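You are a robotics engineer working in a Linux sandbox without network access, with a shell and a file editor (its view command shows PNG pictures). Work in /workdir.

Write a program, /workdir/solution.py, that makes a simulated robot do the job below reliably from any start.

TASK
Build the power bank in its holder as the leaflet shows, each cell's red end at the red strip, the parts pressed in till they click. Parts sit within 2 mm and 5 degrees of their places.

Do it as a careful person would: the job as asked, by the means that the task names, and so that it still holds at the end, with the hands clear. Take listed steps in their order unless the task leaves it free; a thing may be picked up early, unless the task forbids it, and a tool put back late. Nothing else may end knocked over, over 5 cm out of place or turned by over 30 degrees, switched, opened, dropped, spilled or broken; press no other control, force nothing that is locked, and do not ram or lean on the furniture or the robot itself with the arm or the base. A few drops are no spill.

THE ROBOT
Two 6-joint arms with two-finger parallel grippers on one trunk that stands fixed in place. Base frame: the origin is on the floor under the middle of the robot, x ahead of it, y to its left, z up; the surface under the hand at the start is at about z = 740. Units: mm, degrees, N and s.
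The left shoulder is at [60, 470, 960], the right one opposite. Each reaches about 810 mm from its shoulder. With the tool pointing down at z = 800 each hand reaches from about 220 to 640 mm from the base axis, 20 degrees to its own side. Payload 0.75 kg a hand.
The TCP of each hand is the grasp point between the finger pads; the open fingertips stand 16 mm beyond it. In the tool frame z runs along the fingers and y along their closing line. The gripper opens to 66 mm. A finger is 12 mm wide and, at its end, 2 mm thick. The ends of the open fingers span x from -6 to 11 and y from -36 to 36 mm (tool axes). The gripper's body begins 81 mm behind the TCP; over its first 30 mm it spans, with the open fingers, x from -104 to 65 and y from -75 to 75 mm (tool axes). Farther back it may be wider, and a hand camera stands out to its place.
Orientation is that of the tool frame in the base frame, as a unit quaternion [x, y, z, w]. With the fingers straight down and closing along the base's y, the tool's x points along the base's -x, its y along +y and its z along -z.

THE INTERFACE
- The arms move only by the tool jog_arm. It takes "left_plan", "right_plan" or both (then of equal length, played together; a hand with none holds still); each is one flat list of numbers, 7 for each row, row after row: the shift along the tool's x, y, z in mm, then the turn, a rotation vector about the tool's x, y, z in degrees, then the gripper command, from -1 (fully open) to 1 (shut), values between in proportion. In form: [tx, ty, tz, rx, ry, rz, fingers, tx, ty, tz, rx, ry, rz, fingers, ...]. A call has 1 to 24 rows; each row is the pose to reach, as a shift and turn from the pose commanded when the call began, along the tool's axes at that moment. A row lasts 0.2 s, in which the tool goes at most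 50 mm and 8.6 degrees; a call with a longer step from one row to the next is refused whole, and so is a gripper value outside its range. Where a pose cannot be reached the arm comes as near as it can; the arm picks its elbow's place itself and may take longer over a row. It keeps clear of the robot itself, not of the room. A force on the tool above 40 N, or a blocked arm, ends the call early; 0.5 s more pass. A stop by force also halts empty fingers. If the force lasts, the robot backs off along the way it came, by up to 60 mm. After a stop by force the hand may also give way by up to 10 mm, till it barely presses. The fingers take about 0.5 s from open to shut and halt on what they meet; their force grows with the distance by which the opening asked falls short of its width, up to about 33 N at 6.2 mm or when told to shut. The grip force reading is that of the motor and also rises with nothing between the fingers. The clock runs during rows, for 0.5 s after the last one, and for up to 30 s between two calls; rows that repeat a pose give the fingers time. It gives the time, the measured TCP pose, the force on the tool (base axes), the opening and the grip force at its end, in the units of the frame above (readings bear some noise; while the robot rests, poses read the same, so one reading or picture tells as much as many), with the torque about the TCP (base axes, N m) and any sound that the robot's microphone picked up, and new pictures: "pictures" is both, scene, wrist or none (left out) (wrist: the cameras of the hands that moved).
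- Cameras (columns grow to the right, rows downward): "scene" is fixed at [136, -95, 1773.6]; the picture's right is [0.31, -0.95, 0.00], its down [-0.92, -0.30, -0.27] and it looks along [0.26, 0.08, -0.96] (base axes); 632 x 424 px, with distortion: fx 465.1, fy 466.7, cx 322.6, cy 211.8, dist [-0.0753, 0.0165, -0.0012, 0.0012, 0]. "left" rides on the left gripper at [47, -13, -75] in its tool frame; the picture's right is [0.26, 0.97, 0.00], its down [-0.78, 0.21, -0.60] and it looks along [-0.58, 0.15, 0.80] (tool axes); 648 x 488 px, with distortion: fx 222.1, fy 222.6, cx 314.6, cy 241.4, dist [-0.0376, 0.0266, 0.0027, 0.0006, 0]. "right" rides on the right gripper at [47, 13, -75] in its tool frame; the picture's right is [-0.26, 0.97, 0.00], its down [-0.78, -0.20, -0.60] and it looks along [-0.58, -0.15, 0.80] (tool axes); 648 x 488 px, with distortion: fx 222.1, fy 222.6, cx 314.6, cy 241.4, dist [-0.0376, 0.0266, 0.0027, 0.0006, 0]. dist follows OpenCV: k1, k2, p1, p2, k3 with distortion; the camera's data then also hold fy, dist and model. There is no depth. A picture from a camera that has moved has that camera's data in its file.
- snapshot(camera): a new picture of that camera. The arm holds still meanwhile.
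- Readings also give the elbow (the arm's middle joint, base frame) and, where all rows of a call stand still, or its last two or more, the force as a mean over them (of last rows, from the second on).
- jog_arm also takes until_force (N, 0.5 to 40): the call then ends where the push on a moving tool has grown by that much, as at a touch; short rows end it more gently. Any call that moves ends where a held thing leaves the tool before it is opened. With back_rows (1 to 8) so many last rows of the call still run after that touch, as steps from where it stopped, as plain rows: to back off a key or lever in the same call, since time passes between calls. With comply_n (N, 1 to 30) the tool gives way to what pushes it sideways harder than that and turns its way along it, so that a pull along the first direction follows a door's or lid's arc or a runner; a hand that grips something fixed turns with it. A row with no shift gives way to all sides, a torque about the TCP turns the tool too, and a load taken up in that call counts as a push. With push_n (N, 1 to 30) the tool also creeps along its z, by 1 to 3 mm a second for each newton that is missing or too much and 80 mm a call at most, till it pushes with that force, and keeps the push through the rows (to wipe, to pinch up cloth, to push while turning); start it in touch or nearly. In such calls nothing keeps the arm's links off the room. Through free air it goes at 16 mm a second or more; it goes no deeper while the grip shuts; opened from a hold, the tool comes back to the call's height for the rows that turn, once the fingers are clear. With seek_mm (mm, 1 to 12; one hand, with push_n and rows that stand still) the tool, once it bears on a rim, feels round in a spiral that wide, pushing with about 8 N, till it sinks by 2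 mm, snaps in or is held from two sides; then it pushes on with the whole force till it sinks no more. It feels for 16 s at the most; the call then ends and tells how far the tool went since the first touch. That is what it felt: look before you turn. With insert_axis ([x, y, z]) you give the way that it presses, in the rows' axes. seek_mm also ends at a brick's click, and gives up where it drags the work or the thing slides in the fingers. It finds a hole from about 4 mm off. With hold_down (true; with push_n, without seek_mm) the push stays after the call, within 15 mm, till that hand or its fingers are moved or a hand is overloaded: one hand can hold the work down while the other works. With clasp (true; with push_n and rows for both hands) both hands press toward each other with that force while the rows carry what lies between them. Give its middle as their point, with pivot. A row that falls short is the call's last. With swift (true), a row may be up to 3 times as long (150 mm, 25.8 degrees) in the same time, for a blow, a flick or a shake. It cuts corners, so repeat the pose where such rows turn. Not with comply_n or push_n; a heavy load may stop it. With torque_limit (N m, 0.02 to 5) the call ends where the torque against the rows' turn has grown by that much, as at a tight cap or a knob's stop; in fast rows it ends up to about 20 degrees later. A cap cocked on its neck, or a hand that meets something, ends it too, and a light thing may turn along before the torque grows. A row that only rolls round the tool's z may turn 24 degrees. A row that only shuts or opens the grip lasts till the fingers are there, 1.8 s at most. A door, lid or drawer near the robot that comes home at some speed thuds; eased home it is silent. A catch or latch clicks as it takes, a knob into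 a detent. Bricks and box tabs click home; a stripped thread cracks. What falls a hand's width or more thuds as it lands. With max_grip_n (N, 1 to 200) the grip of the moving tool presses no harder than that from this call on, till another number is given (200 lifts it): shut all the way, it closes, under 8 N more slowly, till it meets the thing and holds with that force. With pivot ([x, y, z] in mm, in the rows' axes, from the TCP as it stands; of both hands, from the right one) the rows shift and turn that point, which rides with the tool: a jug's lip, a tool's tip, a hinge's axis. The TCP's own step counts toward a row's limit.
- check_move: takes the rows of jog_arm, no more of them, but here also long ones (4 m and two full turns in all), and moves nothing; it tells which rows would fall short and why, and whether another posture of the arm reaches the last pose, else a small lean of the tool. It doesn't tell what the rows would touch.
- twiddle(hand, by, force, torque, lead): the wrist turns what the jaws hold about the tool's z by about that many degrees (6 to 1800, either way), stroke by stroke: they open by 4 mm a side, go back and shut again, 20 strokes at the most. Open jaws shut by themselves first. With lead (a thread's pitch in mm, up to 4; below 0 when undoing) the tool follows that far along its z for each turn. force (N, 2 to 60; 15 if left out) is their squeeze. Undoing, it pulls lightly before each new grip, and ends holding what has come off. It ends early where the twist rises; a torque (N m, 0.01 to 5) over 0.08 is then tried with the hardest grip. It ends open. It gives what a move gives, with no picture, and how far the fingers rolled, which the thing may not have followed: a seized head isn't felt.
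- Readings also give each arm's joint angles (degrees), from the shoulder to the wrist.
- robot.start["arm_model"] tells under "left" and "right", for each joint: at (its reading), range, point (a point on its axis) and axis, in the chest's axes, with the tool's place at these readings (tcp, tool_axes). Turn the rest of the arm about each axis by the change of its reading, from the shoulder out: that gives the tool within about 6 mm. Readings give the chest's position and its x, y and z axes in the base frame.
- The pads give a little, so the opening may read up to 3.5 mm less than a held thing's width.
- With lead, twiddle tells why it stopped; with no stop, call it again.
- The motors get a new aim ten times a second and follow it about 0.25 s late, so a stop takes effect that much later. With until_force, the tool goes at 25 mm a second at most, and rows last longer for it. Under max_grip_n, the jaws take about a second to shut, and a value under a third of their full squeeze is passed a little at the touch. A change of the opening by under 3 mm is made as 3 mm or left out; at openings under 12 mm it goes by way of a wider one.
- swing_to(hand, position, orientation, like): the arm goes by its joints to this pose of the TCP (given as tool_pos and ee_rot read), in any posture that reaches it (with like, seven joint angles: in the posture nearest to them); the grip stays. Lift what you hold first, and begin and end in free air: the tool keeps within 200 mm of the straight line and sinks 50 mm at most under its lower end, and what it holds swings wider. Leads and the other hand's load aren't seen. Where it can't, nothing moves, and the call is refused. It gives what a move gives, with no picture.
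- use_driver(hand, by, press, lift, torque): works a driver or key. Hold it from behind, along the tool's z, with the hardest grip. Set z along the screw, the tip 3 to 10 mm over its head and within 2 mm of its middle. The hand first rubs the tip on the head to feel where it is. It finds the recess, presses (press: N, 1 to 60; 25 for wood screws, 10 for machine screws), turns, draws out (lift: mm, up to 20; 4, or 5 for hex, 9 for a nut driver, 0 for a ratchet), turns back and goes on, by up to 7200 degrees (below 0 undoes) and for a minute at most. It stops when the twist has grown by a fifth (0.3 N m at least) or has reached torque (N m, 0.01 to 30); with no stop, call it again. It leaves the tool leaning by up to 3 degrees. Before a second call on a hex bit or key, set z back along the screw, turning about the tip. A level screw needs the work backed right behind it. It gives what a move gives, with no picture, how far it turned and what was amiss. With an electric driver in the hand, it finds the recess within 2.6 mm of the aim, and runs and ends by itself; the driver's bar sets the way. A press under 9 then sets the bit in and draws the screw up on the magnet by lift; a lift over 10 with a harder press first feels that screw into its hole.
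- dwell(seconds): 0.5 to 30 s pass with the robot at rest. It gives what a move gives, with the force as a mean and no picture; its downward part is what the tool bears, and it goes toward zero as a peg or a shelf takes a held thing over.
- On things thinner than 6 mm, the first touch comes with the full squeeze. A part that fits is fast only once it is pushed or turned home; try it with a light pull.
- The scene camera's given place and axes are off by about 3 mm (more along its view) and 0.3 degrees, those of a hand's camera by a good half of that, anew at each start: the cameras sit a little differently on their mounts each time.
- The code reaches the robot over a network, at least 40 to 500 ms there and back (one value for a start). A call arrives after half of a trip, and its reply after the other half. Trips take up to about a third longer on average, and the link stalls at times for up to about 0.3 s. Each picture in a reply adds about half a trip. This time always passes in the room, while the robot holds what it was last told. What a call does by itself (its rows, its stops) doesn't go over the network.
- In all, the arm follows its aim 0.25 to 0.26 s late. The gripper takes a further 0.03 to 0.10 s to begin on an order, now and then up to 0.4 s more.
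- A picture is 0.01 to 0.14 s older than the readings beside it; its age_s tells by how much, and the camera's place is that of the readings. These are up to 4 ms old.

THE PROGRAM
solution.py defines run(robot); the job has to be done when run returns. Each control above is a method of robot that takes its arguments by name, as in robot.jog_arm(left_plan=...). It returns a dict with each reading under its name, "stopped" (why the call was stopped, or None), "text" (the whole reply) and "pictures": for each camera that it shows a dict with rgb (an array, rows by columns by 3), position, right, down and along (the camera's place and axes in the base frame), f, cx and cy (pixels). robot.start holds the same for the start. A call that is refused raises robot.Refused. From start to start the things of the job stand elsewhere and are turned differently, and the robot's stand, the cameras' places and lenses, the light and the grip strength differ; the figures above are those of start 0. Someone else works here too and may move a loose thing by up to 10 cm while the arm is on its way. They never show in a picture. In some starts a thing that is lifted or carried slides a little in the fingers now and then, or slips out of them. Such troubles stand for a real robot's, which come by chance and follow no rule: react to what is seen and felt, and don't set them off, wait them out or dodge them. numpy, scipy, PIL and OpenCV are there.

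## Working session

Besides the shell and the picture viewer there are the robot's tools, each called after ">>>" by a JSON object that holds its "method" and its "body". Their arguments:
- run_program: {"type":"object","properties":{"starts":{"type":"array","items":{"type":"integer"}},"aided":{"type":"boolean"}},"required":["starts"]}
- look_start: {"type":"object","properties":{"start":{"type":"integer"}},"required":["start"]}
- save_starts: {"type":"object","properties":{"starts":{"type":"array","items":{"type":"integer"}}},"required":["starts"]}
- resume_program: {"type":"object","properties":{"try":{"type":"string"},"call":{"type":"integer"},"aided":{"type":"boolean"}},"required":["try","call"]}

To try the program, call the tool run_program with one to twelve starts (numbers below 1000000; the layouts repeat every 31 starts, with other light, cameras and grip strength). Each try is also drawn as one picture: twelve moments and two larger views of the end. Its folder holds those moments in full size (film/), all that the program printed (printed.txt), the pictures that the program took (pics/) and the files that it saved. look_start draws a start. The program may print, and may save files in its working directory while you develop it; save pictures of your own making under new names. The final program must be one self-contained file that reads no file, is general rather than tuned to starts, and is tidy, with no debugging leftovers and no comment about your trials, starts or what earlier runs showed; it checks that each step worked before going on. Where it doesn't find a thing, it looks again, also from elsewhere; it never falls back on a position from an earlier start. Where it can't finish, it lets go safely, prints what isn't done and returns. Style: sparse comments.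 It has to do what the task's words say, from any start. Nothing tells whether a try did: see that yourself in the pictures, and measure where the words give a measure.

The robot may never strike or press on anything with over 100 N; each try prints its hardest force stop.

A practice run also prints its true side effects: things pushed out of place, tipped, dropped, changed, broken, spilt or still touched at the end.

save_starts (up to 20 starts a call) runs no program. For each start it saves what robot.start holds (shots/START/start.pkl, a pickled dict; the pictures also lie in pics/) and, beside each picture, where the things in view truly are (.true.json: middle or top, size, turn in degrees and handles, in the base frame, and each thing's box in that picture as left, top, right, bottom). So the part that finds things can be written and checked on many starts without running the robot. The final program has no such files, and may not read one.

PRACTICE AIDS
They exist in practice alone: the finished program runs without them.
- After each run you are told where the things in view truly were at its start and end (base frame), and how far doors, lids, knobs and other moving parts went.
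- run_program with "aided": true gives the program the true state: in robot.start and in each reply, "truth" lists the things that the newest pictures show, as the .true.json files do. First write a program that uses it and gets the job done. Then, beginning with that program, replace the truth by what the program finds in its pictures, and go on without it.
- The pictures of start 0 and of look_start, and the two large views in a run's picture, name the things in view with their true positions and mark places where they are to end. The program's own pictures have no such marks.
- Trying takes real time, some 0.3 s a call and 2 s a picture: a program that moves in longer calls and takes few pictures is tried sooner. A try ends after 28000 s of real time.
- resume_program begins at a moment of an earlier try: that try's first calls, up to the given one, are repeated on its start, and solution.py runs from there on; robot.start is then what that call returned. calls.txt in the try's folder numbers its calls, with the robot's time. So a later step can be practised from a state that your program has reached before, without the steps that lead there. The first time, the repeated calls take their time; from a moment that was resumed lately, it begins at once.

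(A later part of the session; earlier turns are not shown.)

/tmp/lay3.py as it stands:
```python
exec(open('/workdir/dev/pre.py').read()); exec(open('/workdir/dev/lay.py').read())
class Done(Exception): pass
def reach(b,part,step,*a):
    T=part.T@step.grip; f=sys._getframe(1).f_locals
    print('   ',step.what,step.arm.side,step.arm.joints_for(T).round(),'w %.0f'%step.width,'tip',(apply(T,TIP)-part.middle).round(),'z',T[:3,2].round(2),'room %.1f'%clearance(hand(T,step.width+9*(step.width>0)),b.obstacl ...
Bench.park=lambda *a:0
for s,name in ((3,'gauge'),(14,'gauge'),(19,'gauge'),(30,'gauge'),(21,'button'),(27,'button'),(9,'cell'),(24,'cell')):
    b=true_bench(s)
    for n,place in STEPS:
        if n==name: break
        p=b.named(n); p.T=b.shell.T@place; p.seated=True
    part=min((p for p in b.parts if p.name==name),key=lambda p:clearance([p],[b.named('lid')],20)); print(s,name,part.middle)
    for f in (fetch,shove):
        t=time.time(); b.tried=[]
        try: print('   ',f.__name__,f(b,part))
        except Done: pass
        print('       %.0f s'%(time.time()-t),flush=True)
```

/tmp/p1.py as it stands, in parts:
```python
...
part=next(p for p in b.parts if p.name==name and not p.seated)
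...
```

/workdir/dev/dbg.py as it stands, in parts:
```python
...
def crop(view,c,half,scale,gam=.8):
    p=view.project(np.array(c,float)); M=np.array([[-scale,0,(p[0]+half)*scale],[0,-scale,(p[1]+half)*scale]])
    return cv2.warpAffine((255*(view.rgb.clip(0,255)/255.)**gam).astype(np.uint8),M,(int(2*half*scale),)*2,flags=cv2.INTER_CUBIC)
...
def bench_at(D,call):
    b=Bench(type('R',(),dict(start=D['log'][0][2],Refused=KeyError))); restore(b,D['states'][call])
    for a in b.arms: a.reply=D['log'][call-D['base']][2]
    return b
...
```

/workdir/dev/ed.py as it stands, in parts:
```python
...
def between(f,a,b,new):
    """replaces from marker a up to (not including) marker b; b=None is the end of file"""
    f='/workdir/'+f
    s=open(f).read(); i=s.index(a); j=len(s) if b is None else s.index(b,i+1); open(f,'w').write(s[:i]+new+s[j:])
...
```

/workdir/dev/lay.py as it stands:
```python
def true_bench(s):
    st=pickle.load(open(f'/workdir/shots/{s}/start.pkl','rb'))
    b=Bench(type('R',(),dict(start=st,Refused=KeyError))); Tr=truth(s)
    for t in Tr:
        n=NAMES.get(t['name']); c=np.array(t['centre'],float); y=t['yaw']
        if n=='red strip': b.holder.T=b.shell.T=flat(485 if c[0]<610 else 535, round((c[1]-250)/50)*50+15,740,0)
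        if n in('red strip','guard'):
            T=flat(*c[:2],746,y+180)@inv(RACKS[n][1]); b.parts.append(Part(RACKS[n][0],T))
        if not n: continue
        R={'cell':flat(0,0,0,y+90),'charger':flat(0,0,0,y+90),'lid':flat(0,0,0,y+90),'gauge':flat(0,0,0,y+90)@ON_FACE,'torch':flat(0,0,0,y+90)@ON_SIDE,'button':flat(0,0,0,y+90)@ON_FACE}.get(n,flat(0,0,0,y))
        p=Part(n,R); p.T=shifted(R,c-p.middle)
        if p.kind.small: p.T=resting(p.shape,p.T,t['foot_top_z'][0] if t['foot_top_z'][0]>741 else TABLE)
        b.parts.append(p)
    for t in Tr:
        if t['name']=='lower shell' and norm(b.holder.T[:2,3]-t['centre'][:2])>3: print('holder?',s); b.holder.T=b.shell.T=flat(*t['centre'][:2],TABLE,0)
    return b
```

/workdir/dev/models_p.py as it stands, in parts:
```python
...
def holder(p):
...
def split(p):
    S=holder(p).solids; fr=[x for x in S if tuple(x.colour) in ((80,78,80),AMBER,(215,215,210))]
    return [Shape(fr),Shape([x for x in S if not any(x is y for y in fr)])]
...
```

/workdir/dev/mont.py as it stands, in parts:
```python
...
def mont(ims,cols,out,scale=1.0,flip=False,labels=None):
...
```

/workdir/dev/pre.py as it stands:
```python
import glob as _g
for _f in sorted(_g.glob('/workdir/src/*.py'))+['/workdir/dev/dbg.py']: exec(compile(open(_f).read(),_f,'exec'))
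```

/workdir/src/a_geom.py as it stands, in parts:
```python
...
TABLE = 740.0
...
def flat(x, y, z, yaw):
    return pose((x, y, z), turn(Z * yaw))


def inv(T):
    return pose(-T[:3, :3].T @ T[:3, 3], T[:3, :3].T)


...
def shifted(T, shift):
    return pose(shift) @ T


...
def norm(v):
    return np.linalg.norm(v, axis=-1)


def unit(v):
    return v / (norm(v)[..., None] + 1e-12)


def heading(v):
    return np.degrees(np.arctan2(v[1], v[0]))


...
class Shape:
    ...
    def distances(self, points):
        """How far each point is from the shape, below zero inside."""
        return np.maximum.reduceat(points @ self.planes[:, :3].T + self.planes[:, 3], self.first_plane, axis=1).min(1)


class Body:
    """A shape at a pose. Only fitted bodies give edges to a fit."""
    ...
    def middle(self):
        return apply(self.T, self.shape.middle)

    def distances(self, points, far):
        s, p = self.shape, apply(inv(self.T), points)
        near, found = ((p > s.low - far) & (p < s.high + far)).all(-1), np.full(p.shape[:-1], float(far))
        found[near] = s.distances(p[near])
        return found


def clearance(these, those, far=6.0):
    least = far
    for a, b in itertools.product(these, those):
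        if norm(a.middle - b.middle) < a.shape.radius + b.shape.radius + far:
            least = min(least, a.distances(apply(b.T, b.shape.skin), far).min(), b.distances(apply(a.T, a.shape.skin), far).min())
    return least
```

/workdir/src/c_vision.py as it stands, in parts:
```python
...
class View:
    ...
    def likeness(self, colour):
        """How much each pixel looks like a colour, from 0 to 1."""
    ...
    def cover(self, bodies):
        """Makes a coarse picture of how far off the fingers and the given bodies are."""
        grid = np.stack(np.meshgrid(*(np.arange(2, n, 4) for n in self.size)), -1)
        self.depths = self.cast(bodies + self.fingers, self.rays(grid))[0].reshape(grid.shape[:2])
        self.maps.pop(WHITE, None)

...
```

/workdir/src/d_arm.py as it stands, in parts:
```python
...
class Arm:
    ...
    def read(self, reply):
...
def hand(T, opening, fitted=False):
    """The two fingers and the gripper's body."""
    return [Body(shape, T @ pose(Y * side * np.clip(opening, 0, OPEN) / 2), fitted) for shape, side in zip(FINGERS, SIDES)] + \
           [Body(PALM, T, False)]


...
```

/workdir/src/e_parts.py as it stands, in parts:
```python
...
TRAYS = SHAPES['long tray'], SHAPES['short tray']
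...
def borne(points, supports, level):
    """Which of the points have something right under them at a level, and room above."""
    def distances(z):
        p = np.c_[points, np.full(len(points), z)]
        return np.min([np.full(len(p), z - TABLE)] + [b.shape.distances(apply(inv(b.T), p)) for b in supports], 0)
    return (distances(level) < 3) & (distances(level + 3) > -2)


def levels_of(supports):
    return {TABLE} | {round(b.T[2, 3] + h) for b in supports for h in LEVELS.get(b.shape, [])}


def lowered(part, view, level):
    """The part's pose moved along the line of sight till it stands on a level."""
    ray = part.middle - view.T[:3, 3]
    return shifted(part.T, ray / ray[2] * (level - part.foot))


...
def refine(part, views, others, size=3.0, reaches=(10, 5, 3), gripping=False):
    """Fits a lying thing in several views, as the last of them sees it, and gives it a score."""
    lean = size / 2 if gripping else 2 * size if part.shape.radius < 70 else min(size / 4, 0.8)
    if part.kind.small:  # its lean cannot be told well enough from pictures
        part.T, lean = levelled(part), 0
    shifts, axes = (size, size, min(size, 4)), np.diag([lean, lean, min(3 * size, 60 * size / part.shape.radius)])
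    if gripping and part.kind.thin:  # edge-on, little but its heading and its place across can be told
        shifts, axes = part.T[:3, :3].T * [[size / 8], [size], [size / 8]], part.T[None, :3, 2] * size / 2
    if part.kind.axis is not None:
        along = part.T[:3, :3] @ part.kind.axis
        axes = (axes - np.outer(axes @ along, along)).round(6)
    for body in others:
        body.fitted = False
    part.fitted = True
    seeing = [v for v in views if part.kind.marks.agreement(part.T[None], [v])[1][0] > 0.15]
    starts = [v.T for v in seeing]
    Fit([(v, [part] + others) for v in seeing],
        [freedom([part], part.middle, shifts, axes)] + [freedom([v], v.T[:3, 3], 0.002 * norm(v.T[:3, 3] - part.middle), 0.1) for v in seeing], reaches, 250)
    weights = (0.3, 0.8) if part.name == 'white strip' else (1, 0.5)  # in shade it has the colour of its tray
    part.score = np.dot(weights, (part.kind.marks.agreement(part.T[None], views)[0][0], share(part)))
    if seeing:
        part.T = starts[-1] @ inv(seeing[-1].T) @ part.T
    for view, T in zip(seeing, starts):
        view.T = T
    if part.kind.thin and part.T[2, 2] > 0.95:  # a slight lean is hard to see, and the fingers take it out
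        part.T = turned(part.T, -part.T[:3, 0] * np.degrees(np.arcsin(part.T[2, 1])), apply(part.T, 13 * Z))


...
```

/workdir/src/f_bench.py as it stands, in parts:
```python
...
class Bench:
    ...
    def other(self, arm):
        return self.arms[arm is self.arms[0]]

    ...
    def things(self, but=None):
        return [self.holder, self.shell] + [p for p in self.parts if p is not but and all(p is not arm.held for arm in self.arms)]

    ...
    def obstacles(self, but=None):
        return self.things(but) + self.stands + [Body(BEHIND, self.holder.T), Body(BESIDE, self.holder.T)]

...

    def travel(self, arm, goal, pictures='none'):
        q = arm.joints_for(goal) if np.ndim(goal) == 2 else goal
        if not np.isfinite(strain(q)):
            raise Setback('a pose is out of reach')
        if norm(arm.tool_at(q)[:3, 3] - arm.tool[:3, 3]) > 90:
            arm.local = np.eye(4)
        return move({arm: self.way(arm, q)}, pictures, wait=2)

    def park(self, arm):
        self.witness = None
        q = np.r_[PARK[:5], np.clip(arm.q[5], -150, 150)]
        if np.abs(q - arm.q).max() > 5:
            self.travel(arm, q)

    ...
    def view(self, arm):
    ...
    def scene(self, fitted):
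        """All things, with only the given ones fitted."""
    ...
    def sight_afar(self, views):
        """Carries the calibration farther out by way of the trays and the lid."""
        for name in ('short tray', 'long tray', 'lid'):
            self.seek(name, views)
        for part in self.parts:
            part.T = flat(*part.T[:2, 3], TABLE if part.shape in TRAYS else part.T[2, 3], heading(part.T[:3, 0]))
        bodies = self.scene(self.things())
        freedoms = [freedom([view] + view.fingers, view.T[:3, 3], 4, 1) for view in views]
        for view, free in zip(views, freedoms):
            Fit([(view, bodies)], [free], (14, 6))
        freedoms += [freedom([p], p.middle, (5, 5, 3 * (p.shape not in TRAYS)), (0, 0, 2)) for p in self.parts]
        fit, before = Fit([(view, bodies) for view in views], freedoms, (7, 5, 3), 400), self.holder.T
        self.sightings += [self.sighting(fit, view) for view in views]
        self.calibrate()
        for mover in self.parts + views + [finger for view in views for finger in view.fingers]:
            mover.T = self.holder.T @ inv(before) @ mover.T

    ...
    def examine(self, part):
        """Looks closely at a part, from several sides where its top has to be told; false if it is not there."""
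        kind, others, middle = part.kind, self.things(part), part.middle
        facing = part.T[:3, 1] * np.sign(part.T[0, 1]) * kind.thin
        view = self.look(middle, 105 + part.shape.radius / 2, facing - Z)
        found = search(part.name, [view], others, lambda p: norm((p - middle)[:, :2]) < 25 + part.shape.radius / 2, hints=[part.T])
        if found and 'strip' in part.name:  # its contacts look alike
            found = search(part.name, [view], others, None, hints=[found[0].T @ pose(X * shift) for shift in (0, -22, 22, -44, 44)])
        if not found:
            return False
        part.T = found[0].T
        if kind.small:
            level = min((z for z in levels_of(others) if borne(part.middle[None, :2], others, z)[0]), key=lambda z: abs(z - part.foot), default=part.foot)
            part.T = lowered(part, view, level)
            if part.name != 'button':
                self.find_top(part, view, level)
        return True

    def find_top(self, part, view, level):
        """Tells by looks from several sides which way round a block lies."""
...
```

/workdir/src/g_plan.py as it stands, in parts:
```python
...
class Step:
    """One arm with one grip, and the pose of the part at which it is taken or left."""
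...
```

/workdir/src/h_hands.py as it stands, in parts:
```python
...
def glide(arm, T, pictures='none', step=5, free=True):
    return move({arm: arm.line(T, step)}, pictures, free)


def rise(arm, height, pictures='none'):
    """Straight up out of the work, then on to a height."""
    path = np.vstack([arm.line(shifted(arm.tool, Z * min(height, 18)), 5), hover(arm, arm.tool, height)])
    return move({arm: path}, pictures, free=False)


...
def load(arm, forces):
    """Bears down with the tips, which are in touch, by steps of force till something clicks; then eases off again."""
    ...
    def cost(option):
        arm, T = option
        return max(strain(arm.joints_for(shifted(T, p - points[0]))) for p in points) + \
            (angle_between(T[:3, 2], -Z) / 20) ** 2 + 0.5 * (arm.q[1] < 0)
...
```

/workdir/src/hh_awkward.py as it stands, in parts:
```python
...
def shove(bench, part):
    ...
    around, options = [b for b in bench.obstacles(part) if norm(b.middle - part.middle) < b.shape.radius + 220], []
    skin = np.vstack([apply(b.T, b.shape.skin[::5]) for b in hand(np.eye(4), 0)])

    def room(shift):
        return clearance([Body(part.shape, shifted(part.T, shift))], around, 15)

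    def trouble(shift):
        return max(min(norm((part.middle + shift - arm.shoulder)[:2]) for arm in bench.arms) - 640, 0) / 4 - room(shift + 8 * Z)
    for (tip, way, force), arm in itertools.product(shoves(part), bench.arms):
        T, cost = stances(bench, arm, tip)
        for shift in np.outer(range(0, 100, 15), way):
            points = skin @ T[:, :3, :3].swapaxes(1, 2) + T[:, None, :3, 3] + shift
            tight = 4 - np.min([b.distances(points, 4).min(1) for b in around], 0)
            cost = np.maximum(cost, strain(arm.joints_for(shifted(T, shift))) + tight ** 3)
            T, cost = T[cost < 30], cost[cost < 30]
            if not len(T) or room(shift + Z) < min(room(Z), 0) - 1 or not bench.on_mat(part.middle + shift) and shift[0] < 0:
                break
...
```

```bash
cd /workdir; ./e <<'EOF'
K='src/hh_awkward.py'
between(K,"            if trouble(shift) < trouble(0 * Z) - 1:",None,'''            if trouble(shift) < trouble(0 * Z) - 1:
                own = trouble(shift) + norm(shift) / 30 + norm(np.cross(tip - part.middle, way)) / 4
                options += [(own + cost[k] / 3, arm, T[k], shift, force) for k in np.argsort(cost)[:8]]
    for _, arm, T, shift, force in sorted(options, key=lambda option: option[0]):
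        if all(clearance(hand(shifted(T, s), 0), around, 2) > 1.5 for s in [*np.linspace(shift, 0, 7), 20 * Z, shift + 20 * Z]):
            bench.tried.append((arm, T))
            bench.park(bench.other(arm))
            T = reach(bench, part, Step('shove', arm, inv(part.T) @ T, 0, part.T), 0)
            for arm.push, end in ((-force * Z, T), (unit(shift) * force / 2 - force * Z, shifted(T, shift))):
                glide(arm, end, step=3, free=False)
            arm.push, part.T = np.zeros(3), shifted(part.T, shift)
            rise(arm, 40)
            return True
    return False
''')
EOF
timeout 560 python /tmp/lay3.py | grep -v pick | tail -12; grep -n "PLAN cell None\|DONE" runs/066_start9/trace.txt | tail -8;  grep -n "FETCH\|PLAN cell None" runs/066_start10/trace.txt
```

```text
    shove right [ 30.  66.  46.  26.  30. -37.] w 0 tip [ 0. -0.  6.] z [ 0.44  0.5  -0.74] room 5.4 [-45.   -77.94   0.  ]
       1 s
9 cell [322.  35. 749.]
    fetch False
       6 s
    shove left [ -58.   35.  102.  -21.   30. -128.] w 0 tip [-40.   5.  -2.] z [-0.01 -0.31 -0.95] room 4.6 [74.99  1.31 -0.  ]
       14 s
24 cell [417. 156. 749.]
    fetch False
       3 s
    shove False
       8 s
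209:397 DONE red strip
230:441 DONE white strip
233:442 PLAN cell None
236:443 PLAN cell None
240:444 PLAN cell None
243:445 PLAN cell None
247:446 PLAN cell None
250:447 PLAN cell None
258:493 PLAN cell None
261:494 PLAN cell None
265:509 FETCHED
309:583 PLAN cell None
312:584 PLAN cell None
316:595 FETCHED
```

```bash
cd /workdir; ./e <<'EOF'
K='src/hh_awkward.py'
between(K,"    def trouble(shift):","    for (tip, way",'''    def trouble(shift):
        free = np.min([b.distances(spine + shift + 18 * Z, 30) for b in around], 0)
        return max(min(norm((part.middle + shift - arm.shoulder)[:2]) for arm in bench.arms) - 640, 0) / 4 - (free.max() + free.mean()) / 2
''')
sub(K,"\n    def room(shift):\n        return clearance([Body(part.shape, shifted(part.T, shift))], around, 15)","    spine = part.middle + np.outer(np.linspace(-0.75, 0.75, 5), part.T[:3, 0] * part.shape.high[0])\n\n    def room(shift):\n        return clearance([Body(part.shape, shifted(part.T, shift))], around, 1)")
EOF
timeout 560 python /tmp/lay3.py | grep -v "pick\| s$"; cat /tmp/p1.py; sed -n 255,266p runs/066_start10/trace.txt | cut -c1-200;  sed -n 307,313p runs/066_start10/trace.txt | cut -c1-200
```

```text
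3 gauge [644.  -74.  745.4]
    shove right [ 31.  65.  48.  22.  32. 146.] w 0 tip [0. 0. 7.] z [ 0.41  0.48 -0.78] room 6.0 [-37.5  -64.95   0.  ]
14 gauge [614.  -45.  745.4]
    shove right [ 34.  64.  48.  19.  35. 149.] w 0 tip [0. 0. 7.] z [ 0.36  0.47 -0.81] room 6.0 [-51.96 -30.     0.  ]
19 gauge [624.  -18.  745.4]
    fetch False
    shove right [39. 67. 43.  0. 27. 15.] w 0 tip [0. 0. 7.] z [ 0.52  0.42 -0.74] room 4.3 [ -7.5  -12.99   0.  ]
30 gauge [642.   64.  745.4]
    shove left [-31.  65.  48. -26.  29.  37.] w 0 tip [0. 0. 7.] z [ 0.43 -0.51 -0.74] room 6.0 [-37.5   64.95   0.  ]
21 button [625.   34.  744.5]
    shove left [-38.  65.  49.  -0.  24.   0.] w 0 tip [ 0. -0.  6.] z [ 0.53 -0.41 -0.74] room 6.0 [ 0. 45.  0.]
27 button [652.  -74.  744.5]
    shove right [ 30.  66.  46.  26.  30. -37.] w 0 tip [ 0. -0.  6.] z [ 0.44  0.5  -0.74] room 5.4 [-37.5  -64.95   0.  ]
9 cell [322.  35. 749.]
    fetch False
    shove left [ -58.   35.  102.  -21.   30. -128.] w 0 tip [-40.   5.  -2.] z [-0.01 -0.31 -0.95] room 4.6 [74.99  1.31 -0.  ]
24 cell [417. 156. 749.]
    fetch False
    shove left [ -36.   31.  109.  -22.   32. -111.] w 0 tip [-35.  21.  -2.] z [ 0.01 -0.26 -0.97] room 6.0 [ 27.82 -11.24  -0.  ]
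exec(open('/workdir/dev/pre.py').read())
D=load(sys.argv[1]); b=bench_at(D,int(sys.argv[2])); name=sys.argv[3]
part=next(p for p in b.parts if p.name==name and not p.seated)
print('holder',b.holder.T[:3,3],'part',part.middle,part.T[:3,:3].T.round(2).tolist(),'foot',part.foot)
P=Planner(b,part,b.shell.T@dict(STEPS)[name]); c0=P.cost.copy()
t=time.time(); s=P.plan(); print(s and [(x.what,x.arm.side) for x in s],time.time()-t)
for k in (0,1):
    for s_,a,g in sorted(np.argwhere(np.isfinite(c0[k])).tolist(),key=lambda i:c0[k][tuple(i)])[:int(sys.argv[4])]:
        T=leaned(P.poses[k,s_]@P.grips[g],P.leans[s_,a,g]*(k==0)); P.fits(k,s_,a,g)
        print(k,s_,'LR'[a],g,'%.1f -> %.1f'%(c0[k,s_,a,g],P.cost[k,s_,a,g]),'z',T[:3,2].round(2),'y',T[:3,1].round(2),b.arms[a].joints_for(T).round())
print('rests finite',np.isfinite(P.cost[2:]).sum())
492 DONE cell
493  look [-0.09 -0.03 -0.99] 123
493 EXAMINE cell True [351.7 249.9 754. ] z[0. 0. 1.] h-180 true [355 250 755] t3 y90 746-765
493 PLAN cell None
494  look [-0.1  -0.05 -0.99] 119
494 EXAMINE cell True [352.1 249.7 754.1] z[-0.01  0.    1.  ] h-180 true [355 250 755] t3 y90 746-765
494 PLAN cell None
496  refit [ 1.2  0.7 -0.3] [-0.  0. -0.] sc 1.14 sh 0.96 [353.3 250.4 753.8] z[-0.  0.  1.] h-180 true [355 250 755] t3 y90 746-765
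497  refit [ 0.3 -0.3 -0.3] [-0. -0.  0.] sc 1.14 sh 0.96 [353.6 250.1 753.5] z[-0.  0.  1.] h-180 true [355 250 755] t3 y90 746-765
509 SET DOWN
509 FETCHED
510  look [-0.03  0.1  -0.99] 124
583  look [-0.08 -0.05 -1.  ] 123
583 EXAMINE cell True [404.9 307.  754.6] z[-0.01 -0.02  1.  ] h78 true [409 308 755] t163 y167 744-767
583 PLAN cell None
584  look [-0.09 -0.06 -0.99] 121
584 EXAMINE cell True [405.1 306.9 754.3] z[-0.   -0.01  1.  ] h78 true [409 308 755] t163 y167 744-767
584 PLAN cell None
586  refit [0.2 1.1 0. ] [-0.  0. -0.] sc 1.16 sh 0.97 [405.3 308.  754.3] z[-0.   -0.01  1.  ] h78 true [409 308 755] t163 y167 744-767
```

```bash
cd /workdir; sed -i 's/^part=next.*/part=min((p for p in b.parts if p.name==name and not p.seated),key=lambda p:norm(p.middle-b.holder.middle))/' /tmp/p1.py; python /tmp/p1.py 066_start10 494 cell 4; python /tmp/p1.py 066_start10 584 cell 4
```

```text
holder [483.51  15.38 740.  ] part [352.08 249.7  754.06] [[-1.0, -0.01, -0.01], [0.01, -1.0, 0.0], [-0.01, 0.0, 1.0]] foot 744.7975031897884
None 2.9482827186584473
0 0 L 62 0.2 -> inf z [-0.13 -0.   -0.99] y [-0.01  1.   -0.  ] [-36.  29. 111.  -2.  46. -31.]
0 0 L 65 0.2 -> inf z [ 0.01 -0.   -1.  ] y [ 0.01 -1.    0.  ] [-39.  25. 118.   4.  36. 141.]
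0 0 L 67 0.2 -> inf z [ 0.15  0.   -0.99] y [ 0.01 -1.    0.  ] [-42.  23. 123.  15.  27. 128.]
0 0 L 64 0.2 -> inf z [ 0.01 -0.   -1.  ] y [-0.01  1.   -0.  ] [-38.  26. 116.   4.  36. -38.]
1 0 L 62 0.4 -> 1.1 z [ 0.07  0.   -1.  ] y [ 0.01 -1.   -0.  ] [-45.  53.  58.   7.  64. 135.]
1 0 L 60 0.5 -> 1.2 z [ 0.21  0.   -0.98] y [ 0.01 -1.   -0.  ] [-47.  49.  68.  14.  54. 128.]
1 0 L 63 0.7 -> 1.5 z [ 0.07  0.   -1.  ] y [-0.01  1.    0.  ] [-44.  54.  56.   7.  65. -45.]
1 0 L 58 0.9 -> 1.7 z [ 0.34  0.   -0.94] y [ 0.01 -1.   -0.  ] [-49.  46.  75.  24.  46. 119.]
rests finite 20924
holder [483.51  15.38 740.  ] part [405.12 306.95 754.34] [[0.21, 0.98, 0.01], [-0.98, 0.21, -0.0], [-0.0, -0.01, 1.0]] foot 744.8969001121319
None 3.6352224349975586
0 0 L 67 0.2 -> inf z [-0.03 -0.12 -0.99] y [-0.98  0.21 -0.  ] [-22.  27. 114.  -8.  37. -90.]
0 0 L 62 0.2 -> inf z [ 0.03  0.15 -0.99] y [ 0.98 -0.21  0.  ] [-32.  29. 111.  16.  43.  62.]
0 0 L 64 0.2 -> inf z [ 0.    0.01 -1.  ] y [ 0.98 -0.21  0.  ] [-28.  28. 113.   5.  39.  74.]
0 0 L 65 0.2 -> inf z [ 0.    0.01 -1.  ] y [-0.98  0.21 -0.  ] [ -27.   28.  113.    5.   39. -105.]
1 0 L 62 0.4 -> 1.1 z [ 0.07  0.   -1.  ] y [ 0.01 -1.   -0.  ] [-45.  53.  58.   7.  64. 135.]
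1 0 L 60 0.5 -> 1.5 z [ 0.21  0.   -0.98] y [ 0.01 -1.   -0.  ] [-47.  49.  68.  14.  54. 128.]
1 0 L 63 0.7 -> 1.5 z [ 0.07  0.   -1.  ] y [-0.01  1.    0.  ] [-44.  54.  56.   7.  65. -45.]
1 0 L 58 0.9 -> 1.9 z [ 0.34  0.   -0.94] y [ 0.01 -1.   -0.  ] [-49.  46.  75.  24.  46. 119.]
rests finite 20924
```

```bash
cd /workdir; cat > /tmp/t.py <<'EOF'
exec(open('/workdir/dev/pre.py').read())
D=load('066_start10')
for c in (494,584):
    b=bench_at(D,c); part=min((p for p in b.parts if p.name=='cell' and not p.seated),key=lambda p:norm(p.middle-b.holder.middle))
    print([(p.name,p.T[:3,3].round(1),p.T[:3,2].round(3)) for p in b.parts if 'tray' in p.name or p.name=='lid'])
    h=hand(part.T@part.kind.grips[64],27)
    print([(getattr(o,'name','?'),round(clearance(h[:2],[o]),1),round(clearance(h[2:],[o],10),1)) for o in b.obstacles(part) if clearance(h,[o])<6])
for run in _g.glob('/workdir/runs/06[06]_*'):
    D=load(run.split('/')[-1]); c=max(D['states']); b=bench_at(D,min(c,60)); print(run[-11:],[(p.T[2,3].round(1),p.T[:2,2].round(3)) for p in b.parts if 'tray' in p.name or p.name=='lid'])
EOF
python /tmp/t.py
```

```text
[('long tray', array([456. , 249.3, 743.9]), array([ 0.01, -0.02,  1.  ])), ('short tray', array([ 476.9, -241.6,  739.7]), array([-0.,  0.,  1.])), ('lid', array([308.7, -35.4, 759.8]), array([-0.,  0.,  1.]))]
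[('long tray', np.float64(0.1), 10)]
[('long tray', array([456. , 249.3, 743.9]), array([ 0.01, -0.02,  1.  ])), ('short tray', array([ 476.9, -241.6,  739.7]), array([-0.,  0.,  1.])), ('lid', array([308.7, -35.4, 759.8]), array([-0.,  0.,  1.]))]
[('long tray', np.float64(-0.4), 10)]
/066_start8 [(np.float64(740.9), array([ 0.  , -0.02])), (np.float64(739.6), array([0., 0.])), (np.float64(759.7), array([-0., -0.]))]
/066_start7 [(np.float64(740.3), array([ 0.  , -0.01])), (np.float64(739.5), array([0., 0.])), (np.float64(759.6), array([-0., -0.]))]
/060_start6 [(np.float64(740.7), array([ 0.  , -0.01])), (np.float64(739.6), array([-0.,  0.])), (np.float64(759.5), array([-0., -0.]))]
/066_start2 [(np.float64(739.1), array([-0.  ,  0.01])), (np.float64(739.0), array([-0., -0.])), (np.float64(759.4), array([-0., -0.]))]
/060_start1 [(np.float64(739.6), array([ 0., -0.])), (np.float64(739.8), array([0.  , 0.01])), (np.float64(759.7), array([0., 0.]))]
/060_start0 [(np.float64(742.0), array([ 0.  , -0.03])), (np.float64(738.0), array([0.01, 0.  ])), (np.float64(759.3), array([-0., -0.]))]
/060_start3 [(np.float64(740.1), array([ 0.  , -0.01])), (np.float64(739.8), array([-0.,  0.])), (np.float64(759.5), array([-0.,  0.]))]
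066_start10 [(np.float64(743.9), array([ 0.01, -0.02])), (np.float64(739.7), array([-0.,  0.])), (np.float64(759.8), array([-0.,  0.]))]
/066_start9 [(np.float64(739.9), array([ 0., -0.])), (np.float64(739.4), array([0., 0.])), (np.float64(759.3), array([-0., -0.]))]
/060_start5 [(np.float64(740.2), array([ 0.  , -0.01])), (np.float64(739.1), array([0., 0.])), (np.float64(758.8), array([-0., -0.]))]
/060_start8 [(np.float64(740.3), array([ 0.  , -0.02])), (np.float64(737.9), array([ 0.01, -0.  ])), (np.float64(759.9), array([-0.,  0.]))]
/066_start0 [(np.float64(739.9), array([ 0.  , -0.02])), (np.float64(739.8), array([0., 0.])), (np.float64(759.4), array([ 0., -0.]))]
```

```bash
cd /workdir; ./e <<'EOF'
between(F,"        if kind.small:\n            level = min(","        return True",'''        level = min((z for z in levels_of(others) if borne(part.middle[None, :2], others, z)[0]), key=lambda z: abs(z - part.foot), default=part.foot)
        if kind.small or part.name == 'cell' and abs(part.T[2, 0]) < 0.04 and part.foot < level:
            part.T = lowered(part, view, level)
        if part.name in ('torch', 'gauge'):
            self.find_top(part, view, level)
''')
sub(E,"    if part.kind.thin and part.T[2, 2] > 0.95:","    if part.shape in TRAYS:\n        part.T = flat(*part.T[:2, 3], TABLE, heading(part.T[:3, 0]))\n    if part.kind.thin and part.T[2, 2] > 0.95:")
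sub(F,"            part.T = flat(*part.T[:2, 3], TABLE if part.shape in TRAYS else part.T[2, 3], heading(part.T[:3, 0]))","            part.T = flat(*part.T[:3, 3], heading(part.T[:3, 0]))")
EOF
./mk r1 "loud=0,fails=14"
```

```text
(no output)
```

>>> {"method": "run_program", "body": {"starts": [9,19,24,21,14,2], "aided": true}}

```text
start 9: the program ran to its end; ended at 1737 s after 789 calls; force stops 3, the hardest at 44 N; side effects: none; picture: runs/067_start9/film.png
truly, at the start (base frame, mm): red contact strip middle [577.0, 188.0, 754.0], turned -88.0 degrees; white contact strip middle [532.0, 186.0, 754.0], turned -88.0 degrees; protection board middle [546.0, -247.0, 754.0], turned -91.0 degrees; round cell middle [278.0, 281.0, 749.0], turned -27.0 degrees; round cell middle [292.0, 143.0, 753.0], turned -104.0 degrees; round cell middle [322.0, 35.0, 749.0], turned 91.0 degrees; round cell middle [450.0, 237.0, 755.0], turned -88.0 degrees; round cell middle [452.0, 183.0, 755.0], turned -88.0 degrees; round cell middle [513.0, 143.0, 755.0], turned -155.0 degrees; charger board middle [517.0, -329.0, 759.0], turned -95.0 degrees; charge gauge middle [432.0, -317.0, 751.0], turned -137.0 degrees; power button middle [391.0, 8.0, 744.0], turned -147.0 degrees; torch module middle [411.0, -58.0, 745.0], turned 167.0 degrees; upper shell middle [317.0, -59.0, 767.0], turned -87.0 degrees; lower shell middle [485.0, -35.0, 762.0], turned -90.0 degrees; parts board middle [473.0, -280.0, 747.0], turned -91.0 degrees
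truly, at the end (base frame, mm): upper shell middle [485.0, -35.0, 773.0], turned -90.0 degrees; thumb nut middle [400.0, 445.0, 758.0], turned -90.0 degrees; thumb nut middle [400.0, 495.0, 758.0], turned -90.0 degrees; thumb nut middle [400.0, 395.0, 758.0], turned -90.0 degrees; rubber cushion middle [448.0, 445.0, 755.0], turned -90.0 degrees; rubber cushion middle [448.0, 495.0, 755.0], turned -90.0 degrees; stop peg middle [492.0, 445.0, 760.0], turned -90.0 degrees; stop peg middle [492.0, 495.0, 760.0], turned -90.0 degrees; rubber cushion middle [448.0, 395.0, 755.0], turned -90.0 degrees; stop peg middle [492.0, 395.0, 760.0], turned -90.0 degrees; thumb nut middle [400.0, 345.0, 758.0], turned -90.0 degrees; parts board middle [490.0, 420.0, 748.0], turned -90.0 degrees; rubber cushion middle [448.0, 345.0, 755.0], turned -90.0 degrees; cross bar middle [535.0, 420.0, 759.0], turned 0.0 degrees; stop peg middle [492.0, 345.0, 760.0], turned -90.0 degrees; cross bar middle [579.0, 420.0, 759.0], turned 0.0 degrees
130 SETBACK in find_hold the gauge is not seen in the fingers
248 SETBACK in seat the button does not go in
402 SETBACK in seat the white strip has shifted in the fingers
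721 SHOVE True [75.  3. -3.]
The power bank is built.
steps ch70 to114 ga163 bu296 gu330 re390 wh509 ce560 ce609 ce642 ce676 ce705 ce758 li785 | calls 789 cpu 139

start 19: the program ran to its end; ended at 427 s after 148 calls; force stops 0; side effects: none; picture: runs/067_start19/film.png
truly, at the start (base frame, mm): red contact strip middle [628.0, 200.0, 754.0], turned -90.0 degrees; white contact strip middle [582.0, 200.0, 754.0], turned -90.0 degrees; protection board middle [575.0, -238.0, 754.0], turned -101.0 degrees; round cell middle [319.0, 236.0, 749.0], turned 88.0 degrees; round cell middle [290.0, 102.0, 749.0], turned 46.0 degrees; round cell middle [478.0, 79.0, 749.0], turned 108.0 degrees; round cell middle [510.0, 305.0, 749.0], turned 102.0 degrees; round cell middle [503.0, 200.0, 755.0], turned -90.0 degrees; round cell middle [503.0, 146.0, 755.0], turned 90.0 degrees; charger board middle [532.0, -314.0, 759.0], turned -105.0 degrees; charge gauge middle [624.0, -18.0, 745.0], turned 68.0 degrees; power button middle [604.0, -180.0, 744.0], turned 73.0 degrees; torch module middle [474.0, -81.0, 745.0], turned -107.0 degrees; upper shell middle [370.0, -13.0, 767.0], turned -82.0 degrees; lower shell middle [535.0, -35.0, 762.0], turned -90.0 degrees; parts board middle [497.0, -258.0, 747.0], turned -101.0 degrees
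truly, at the end (base frame, mm): red contact strip middle [628.0, 200.0, 754.0], turned -90.0 degrees; white contact strip middle [582.0, 200.0, 754.0], turned -90.0 degrees; protection board middle [574.0, -238.0, 754.0], turned -101.0 degrees; round cell middle [319.0, 236.0, 749.0], turned 88.0 degrees; round cell middle [290.0, 102.0, 749.0], turned 46.0 degrees; round cell middle [478.0, 79.0, 749.0], turned 108.0 degrees; round cell middle [510.0, 305.0, 749.0], turned 102.0 degrees; round cell middle [503.0, 200.0, 755.0], turned -90.0 degrees; round cell middle [503.0, 146.0, 755.0], turned 90.0 degrees; charger board middle [535.0, -106.0, 762.0], turned -90.0 degrees; charge gauge middle [654.0, 3.0, 745.0], turned 98.0 degrees; power button middle [604.0, -180.0, 744.0], turned 73.0 degrees; torch module middle [561.0, -110.0, 767.0], turned 90.0 degrees; upper shell middle [370.0, -13.0, 767.0], turned -82.0 degrees; thumb nut middle [450.0, 495.0, 758.0], turned -90.0 degrees; thumb nut middle [450.0, 445.0, 758.0], turned -90.0 degrees
125 SETBACK in check_grip the gauge is not in the fingers as it should be
140 FETCH False
140 SHOVE False [0. 0. 0.]
142 FETCH False
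142 SHOVE False [0. 0. 0.]
144 FETCH False
144 SHOVE False [0. 0. 0.]
Stopped, since there is no way to take the gauge to its place. Not put in: gauge, button, guard, red strip, white strip, cell, cell, cell, cell, cell, cell, lid.
steps ch70 to114 | calls 148 cpu 49

start 24: the program ran to its end; ended at 1520 s after 651 calls; force stops 0; side effects: none; picture: runs/067_start24/film.png
truly, at the start (base frame, mm): red contact strip middle [628.0, 300.0, 754.0], turned -90.0 degrees; white contact strip middle [582.0, 300.0, 754.0], turned -90.0 degrees; protection board middle [606.0, -150.0, 754.0], turned -105.0 degrees; round cell middle [320.0, 461.0, 749.0], turned -46.0 degrees; round cell middle [333.0, 264.0, 749.0], turned -167.0 degrees; round cell middle [417.0, 156.0, 749.0], turned 68.0 degrees; round cell middle [503.0, 354.0, 755.0], turned -90.0 degrees; round cell middle [503.0, 300.0, 755.0], turned -90.0 degrees; round cell middle [503.0, 246.0, 755.0], turned 90.0 degrees; charger board middle [558.0, -223.0, 759.0], turned -109.0 degrees; charge gauge middle [408.0, -209.0, 751.0], turned 165.0 degrees; power button middle [343.0, -99.0, 744.0], turned -41.0 degrees; torch module middle [499.0, -232.0, 751.0], turned 165.0 degrees; upper shell middle [402.0, 65.0, 767.0], turned -90.0 degrees; parts board middle [527.0, -165.0, 747.0], turned -105.0 degrees; lower shell middle [535.0, 65.0, 762.0], turned -90.0 degrees
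truly, at the end (base frame, mm): upper shell middle [535.0, 65.0, 773.0], turned -90.0 degrees; thumb nut middle [450.0, 495.0, 758.0], turned -90.0 degrees; thumb nut middle [450.0, 445.0, 758.0], turned -90.0 degrees; thumb nut middle [450.0, 545.0, 758.0], turned -90.0 degrees; rubber cushion middle [498.0, 495.0, 755.0], turned -90.0 degrees; rubber cushion middle [498.0, 445.0, 755.0], turned -90.0 degrees; thumb nut middle [450.0, 595.0, 758.0], turned -90.0 degrees; rubber cushion middle [498.0, 545.0, 755.0], turned -90.0 degrees; stop peg middle [542.0, 495.0, 760.0], turned -90.0 degrees; stop peg middle [542.0, 445.0, 760.0], turned -90.0 degrees; stop peg middle [542.0, 545.0, 760.0], turned -90.0 degrees; rubber cushion middle [498.0, 595.0, 755.0], turned -90.0 degrees; parts board middle [540.0, 520.0, 748.0], turned -90.0 degrees; stop peg middle [542.0, 595.0, 760.0], turned -90.0 degrees; cross bar middle [585.0, 520.0, 759.0], turned 0.0 degrees; parts board middle [509.0, 300.0, 746.0], turned -90.0 degrees
154 SET DOWN
154 FETCH True
266 SETBACK in pick the guard is not where it was
272 SETBACK in pick the guard is not where it was
572 SHOVE True [27. -9. -4.]
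The power bank is built.
steps ch68 to122 ga211 bu263 gu310 re348 wh389 ce423 ce455 ce489 ce529 ce560 ce618 li647 | calls 651 cpu 115

start 21: the program ran to its end; ended at 1498 s after 642 calls; force stops 0; side effects: none; picture: runs/067_start21/film.png
truly, at the start (base frame, mm): red contact strip middle [650.0, 201.0, 754.0], turned -91.0 degrees; white contact strip middle [604.0, 202.0, 754.0], turned -91.0 degrees; protection board middle [505.0, -217.0, 754.0], turned -81.0 degrees; round cell middle [401.0, 288.0, 755.0], turned 105.0 degrees; round cell middle [341.0, 202.0, 749.0], turned 173.0 degrees; round cell middle [319.0, 17.0, 749.0], turned 175.0 degrees; round cell middle [526.0, 258.0, 755.0], turned -91.0 degrees; round cell middle [535.0, 142.0, 757.0], turned 71.0 degrees; round cell middle [464.0, 67.0, 749.0], turned -6.0 degrees; charger board middle [492.0, -303.0, 759.0], turned -85.0 degrees; charge gauge middle [600.0, -268.0, 745.0], turned 138.0 degrees; power button middle [625.0, 34.0, 744.0], turned -172.0 degrees; torch module middle [660.0, -144.0, 745.0], turned 8.0 degrees; upper shell middle [391.0, -42.0, 767.0], turned -86.0 degrees; thumb nut middle [450.0, 345.0, 758.0], turned -90.0 degrees; rubber cushion middle [498.0, 345.0, 755.0], turned -90.0 degrees
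truly, at the end (base frame, mm): upper shell middle [535.0, -35.0, 773.0], turned -90.0 degrees; thumb nut middle [450.0, 445.0, 758.0], turned -90.0 degrees; thumb nut middle [450.0, 495.0, 758.0], turned -90.0 degrees; thumb nut middle [450.0, 395.0, 758.0], turned -90.0 degrees; rubber cushion middle [498.0, 445.0, 755.0], turned -90.0 degrees; rubber cushion middle [498.0, 495.0, 755.0], turned -90.0 degrees; thumb nut middle [450.0, 345.0, 758.0], turned -90.0 degrees; rubber cushion middle [498.0, 395.0, 755.0], turned -90.0 degrees; stop peg middle [542.0, 445.0, 760.0], turned -90.0 degrees; stop peg middle [542.0, 495.0, 760.0], turned -90.0 degrees; stop peg middle [542.0, 395.0, 760.0], turned -90.0 degrees; rubber cushion middle [498.0, 345.0, 755.0], turned -90.0 degrees; parts board middle [540.0, 420.0, 748.0], turned -90.0 degrees; stop peg middle [542.0, 345.0, 760.0], turned -90.0 degrees; cross bar middle [585.0, 420.0, 759.0], turned 0.0 degrees; parts board middle [439.0, -263.0, 747.0], turned -81.0 degrees
175 SET DOWN
175 FETCH True
The power bank is built.
steps ch67 to110 ga155 bu220 gu255 re294 wh332 ce388 ce440 ce494 ce526 ce565 ce599 li638 | calls 642 cpu 96

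start 14: the program ran to its end; ended at 1790 s after 696 calls; force stops 0; side effects: none; picture: runs/067_start14/film.png
truly, at the start (base frame, mm): red contact strip middle [600.0, 233.0, 754.0], turned -94.0 degrees; white contact strip middle [555.0, 236.0, 754.0], turned -94.0 degrees; protection board middle [579.0, -174.0, 754.0], turned -86.0 degrees; round cell middle [382.0, 303.0, 755.0], turned -94.0 degrees; round cell middle [297.0, 304.0, 749.0], turned -172.0 degrees; round cell middle [282.0, 165.0, 749.0], turned 49.0 degrees; round cell middle [491.0, 287.0, 757.0], turned -121.0 degrees; round cell middle [476.0, 242.0, 755.0], turned -94.0 degrees; round cell middle [450.0, 189.0, 757.0], turned 31.0 degrees; charger board middle [557.0, -258.0, 759.0], turned -90.0 degrees; charge gauge middle [614.0, -45.0, 745.0], turned -160.0 degrees; power button middle [465.0, -321.0, 744.0], turned -140.0 degrees; torch module middle [605.0, -336.0, 745.0], turned 50.0 degrees; upper shell middle [334.0, -84.0, 767.0], turned -92.0 degrees; parts board middle [483.0, 241.0, 746.0], turned -94.0 degrees; stop peg middle [492.0, 395.0, 760.0], turned -90.0 degrees
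truly, at the end (base frame, mm): upper shell middle [485.0, 15.0, 773.0], turned -90.0 degrees; thumb nut middle [400.0, 445.0, 758.0], turned -90.0 degrees; thumb nut middle [400.0, 495.0, 758.0], turned -90.0 degrees; thumb nut middle [400.0, 395.0, 758.0], turned -90.0 degrees; thumb nut middle [400.0, 545.0, 758.0], turned -90.0 degrees; rubber cushion middle [448.0, 445.0, 755.0], turned -90.0 degrees; rubber cushion middle [448.0, 495.0, 755.0], turned -90.0 degrees; stop peg middle [492.0, 445.0, 760.0], turned -90.0 degrees; stop peg middle [492.0, 495.0, 760.0], turned -90.0 degrees; rubber cushion middle [448.0, 395.0, 755.0], turned -90.0 degrees; rubber cushion middle [448.0, 545.0, 755.0], turned -90.0 degrees; stop peg middle [492.0, 395.0, 760.0], turned -90.0 degrees; stop peg middle [492.0, 545.0, 760.0], turned -90.0 degrees; parts board middle [490.0, 470.0, 748.0], turned -90.0 degrees; cross bar middle [535.0, 470.0, 759.0], turned 0.0 degrees; cross bar middle [579.0, 470.0, 759.0], turned 0.0 degrees
147 SET DOWN
147 FETCH True
273 SETBACK in seat the button does not go in
The power bank is built.
steps ch72 to114 ga194 bu325 gu367 re411 wh464 ce492 ce520 ce551 ce590 ce623 ce659 li692 | calls 696 cpu 99

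start 2: the program ran to its end; ended at 706 s after 214 calls; force stops 0; side effects: none; picture: runs/067_start2/film.png
truly, at the start (base frame, mm): red contact strip middle [659.0, 247.0, 754.0], turned -90.0 degrees; white contact strip middle [613.0, 247.0, 754.0], turned -90.0 degrees; protection board middle [656.0, -185.0, 754.0], turned -93.0 degrees; round cell middle [400.0, 313.0, 755.0], turned 149.0 degrees; round cell middle [467.0, 223.0, 757.0], turned 153.0 degrees; round cell middle [331.0, 217.0, 749.0], turned -171.0 degrees; round cell middle [535.0, 302.0, 755.0], turned -90.0 degrees; round cell middle [534.0, 248.0, 755.0], turned -90.0 degrees; round cell middle [547.0, 165.0, 755.0], turned 79.0 degrees; charger board middle [625.0, -267.0, 759.0], turned -96.0 degrees; charge gauge middle [409.0, -277.0, 745.0], turned -107.0 degrees; power button middle [553.0, -198.0, 750.0], turned 138.0 degrees; torch module middle [544.0, -158.0, 751.0], turned -173.0 degrees; upper shell middle [359.0, 29.0, 767.0], turned -95.0 degrees; parts board middle [359.0, 29.0, 756.0], turned -93.0 degrees; lower shell middle [535.0, 15.0, 762.0], turned -90.0 degrees
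truly, at the end (base frame, mm): red contact strip middle [659.0, 247.0, 754.0], turned -90.0 degrees; white contact strip middle [613.0, 247.0, 754.0], turned -90.0 degrees; protection board middle [656.0, -185.0, 754.0], turned -93.0 degrees; round cell middle [400.0, 313.0, 755.0], turned 149.0 degrees; round cell middle [467.0, 223.0, 757.0], turned 153.0 degrees; round cell middle [331.0, 217.0, 749.0], turned -171.0 degrees; round cell middle [535.0, 302.0, 755.0], turned -90.0 degrees; round cell middle [534.0, 248.0, 755.0], turned -90.0 degrees; round cell middle [547.0, 165.0, 755.0], turned 79.0 degrees; charger board middle [535.0, -56.0, 762.0], turned -90.0 degrees; charge gauge middle [361.0, 45.0, 781.0], turned -53.0 degrees; power button middle [553.0, -198.0, 751.0], turned 88.0 degrees; torch module middle [561.0, -60.0, 767.0], turned 90.0 degrees; upper shell middle [359.0, 29.0, 767.0], turned -95.0 degrees; thumb nut middle [450.0, 495.0, 758.0], turned -90.0 degrees; thumb nut middle [450.0, 445.0, 758.0], turned -90.0 degrees
147 SETBACK in pick the gauge is not where it was
163 SETBACK in pick the gauge is not where it was
Stopped, since no gauge was found. Not put in: gauge, button, guard, red strip, white strip, cell, cell, cell, cell, cell, cell, lid.
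steps ch71 to123 | calls 214 cpu 96
```

```bash
cd /workdir; sed -n '/DONE torch/,$p' runs/067_start2/trace.txt | grep -v " look " | cut -c1-210 | head -30; echo; sed -n '/DONE torch/,$p' runs/067_start19/trace.txt | cut -c1-210 | head -16
```

```text
123 DONE torch
131 EXAMINE gauge True [ 406.9 -278.6  745.4] z[0.3  0.95 0.  ] h162 true [ 409 -277  745] t90 y-107 740-751
131 PLAN gauge pick:r/42@0 rest:r/48@0 pick:r/24@-0 seat:r/24@-0
132  refit [ 0.4 -0.7 -0.9] [ 0. -0.  1.] sc 1.22 sh 0.92 [ 407.3 -279.3  744.5] z[0.29 0.96 0.  ] h163 true [ 409 -277  745] t90 y-107 740-751
133  refit [0.3 0.3 0.7] [-0.  0.  0.] sc 1.22 sh 0.92 [ 407.6 -279.   745.2] z[0.29 0.96 0.  ] h163 true [ 409 -277  745] t90 y-107 740-751
139  hold d [-0.1 -0.  -0. ] [-0.  0. -0.] sh 0.71 op 24.8 true [ 411 -277  781] t90 y-174 775-787
139  picked
139 PLAN gauge rest:r/48@-0 pick:r/24@-0 seat:r/24@-0
140  bearing True [-0.   0.7  1.6] sh 1.00 rel [-174.9   91.6   26.7] [-0.  -0.1 35.2] sh 0.90 true [360  43 795] t1 y-55 787-804
144 PLAN gauge pick:r/25@-0 seat:r/24@-0
147  refit [-0.7  0.5  0.1] [-0.  1.  1.] sc 0.38 sh 0.72 [359.9  44.3 781.1] z[-0. -0.  1.] h36 true [361  45 781] t0 y-53 773-790
147 SETBACK in pick the gauge is not where it was
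161 EXAMINE gauge True [360.1  45.6 786. ] z[0.84 0.54 0.  ] h13 true [361  45 781] t0 y-53 773-790
161 PLAN gauge pick:l/42@-1 rest:l/48@-1 pick:r/24@-0 seat:r/24@-0
163  refit [ 7.3  1.  -4.4] [-0.  0.  2.] sc 0.32 sh 0.64 [367.4  46.6 781.6] z[0.82 0.57 0.  ] h10 true [361  45 781] t0 y-53 773-790
163 SETBACK in pick the gauge is not where it was
167 EXAMINE gauge False [367.4  46.6 781.6] z[0.82 0.57 0.  ] h10 true [361  45 781] t0 y-53 773-790
169 STOCK short 1.00 [ 581 -218  748] | long  0.70 [536 244 746] | lid 1.25 [358  27 766] | cell 0.81 [532 245 755] | cell 0.65 [533 300 754] | cell 0.81 [546 163 755] | cell 0.66 [466 222 756] | cell 0.68 [399
178 STOCK short 1.07 [ 581 -218  748] | long  0.98 [538 245 746] | lid 1.23 [357  28 765] | cell 1.29 [532 247 754] | cell 1.28 [532 301 754] | cell 1.21 [546 164 754] | cell 1.10 [467 223 756] | cell 1.10 [397
188 STOCK short 1.06 [ 582 -218  748] | long  1.04 [540 246 746] | lid 1.10 [359  28 765] | cell 1.24 [533 247 753] | cell 1.22 [533 300 754] | cell 1.00 [545 163 754] | cell 1.21 [466 222 756] | cell 0.97 [399
198 STOCK short 1.17 [ 581 -217  748] | long  0.80 [539 249 746] | lid 1.12 [357  28 766] | cell 1.23 [532 247 755] | cell 1.28 [532 301 756] | cell 1.24 [545 165 755] | cell 1.01 [466 223 758] | cell 1.03 [399
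200 EXAMINE gauge False [678.9 312.  743.1] z[1.   0.01 0.  ] h91 true [361  45 781] t0 y-53 773-790
202 STOCK short 1.17 [ 581 -217  748] | long  0.95 [540 246 746] | lid 1.12 [357  28 766] | cell 0.91 [532 246 754] | cell 1.11 [531 302 752] | cell 0.97 [545 163 753] | cell 1.01 [466 223 758] | cell 1.03 [399
211 STOCK short 1.07 [ 581 -218  748] | long  1.08 [539 246 746] | lid 1.09 [358  27 764] | cell 0.88 [532 247 754] | cell 0.87 [533 301 754] | cell 1.10 [546 165 754] | cell 1.27 [465 222 755] | cell 1.08 [398

114 DONE torch
115  look [ 0.36  0.06 -0.93] 157
116  look [ 0.27  0.56 -0.78] 151
116 EXAMINE gauge True [617.7 -18.2 745.4] z[-0.38 -0.92  0.  ] h-23 true [624 -18 745] t90 y68 740-751
116 PLAN gauge None
117  look [ 0.36  0.06 -0.93] 157
118  look [ 0.27  0.55 -0.79] 150
118 EXAMINE gauge True [617.7 -18.  745.4] z[-0.38 -0.92  0.  ] h-23 true [624 -18 745] t90 y68 740-751
118 PLAN gauge None
120  refit [ 0.9  0.8 -1.4] [-0.  0.  0.] sc 0.92 sh 0.77 [618.6 -17.3 744. ] z[-0.38 -0.92  0.  ] h-22 true [624 -18 745] t90 y68 740-751
121  refit [ 0.1 -0.   0. ] [-0.  0. -0.] sc 1.01 sh 0.82 [618.7 -17.3 744. ] z[-0.38 -0.92  0.  ] h-22 true [624 -18 745] t90 y68 740-751
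125 SETBACK in check_grip the gauge is not in the fingers as it should be
131  look [ 0.51  0.13 -0.85] 190
133  look [ 0.2 -0.4 -0.9] 192
133 STOCK short 1.13 [ 491 -257  748] | long  1.07 [502 200 746] | lid 0.69 [364 -12 765] | cell 1.22 [497 147 754] | cell 1.16 [495 201 753] | cell 0.86 [469  80 746] | cell 1.04 [311 236 749] | cell 0.99 [283
134  look [ 0.21 -0.36 -0.91] 158
```

```bash
cd /workdir; cat > /tmp/c.py <<'EOF'
exec(open('/workdir/dev/pre.py').read())
# c.py run name calls [half scale] : crops round the believed place of a part, with its likeness map
D=load(sys.argv[1]); name=sys.argv[2]; ims=[]; lab=[]; half=int(sys.argv[4]) if len(sys.argv)>4 else 50; sc=float(sys.argv[5]) if len(sys.argv)>5 else 3; L=[]
for c in map(int,sys.argv[3].split(',')):
    while not D['log'][c-D['base']][2].get('pictures'): c-=1
    b=bench_at(D,c); r=D['log'][c-D['base']][2]; p=next(p for p in b.parts if p.name==name and not p.seated)
    for A in b.arms:
        if A.side in r['pictures']:
            A.reply=r; b.other(A).reply=r; v=b.view(A); b.scene([]); v.cover(b.things(p)); ims.append(crop(v,p.middle,half,sc)); lab.append(c)
            v.rgb=np.repeat(v.likeness(p.kind.marks.colours[0])[...,None]*255,3,2); L.append(crop(v,p.middle,half,sc,1))
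mont(ims+L,len(ims),'/tmp/v.png',labels=lab*2)
EOF
python /tmp/c.py 067_start2 gauge 147,153,157,163,167
```

```text
Traceback (most recent call last):
  File "/tmp/c.py", line 6, in <module>
    b=bench_at(D,c); r=D['log'][c-D['base']][2]; p=next(p for p in b.parts if p.name==name and not p.seated)
                                                   ~~~~^^^^^^^^^^^^^^^^^^^^^^^^^^^^^^^^^^^^^^^^^^^^^^^^^^^^^
StopIteration
```

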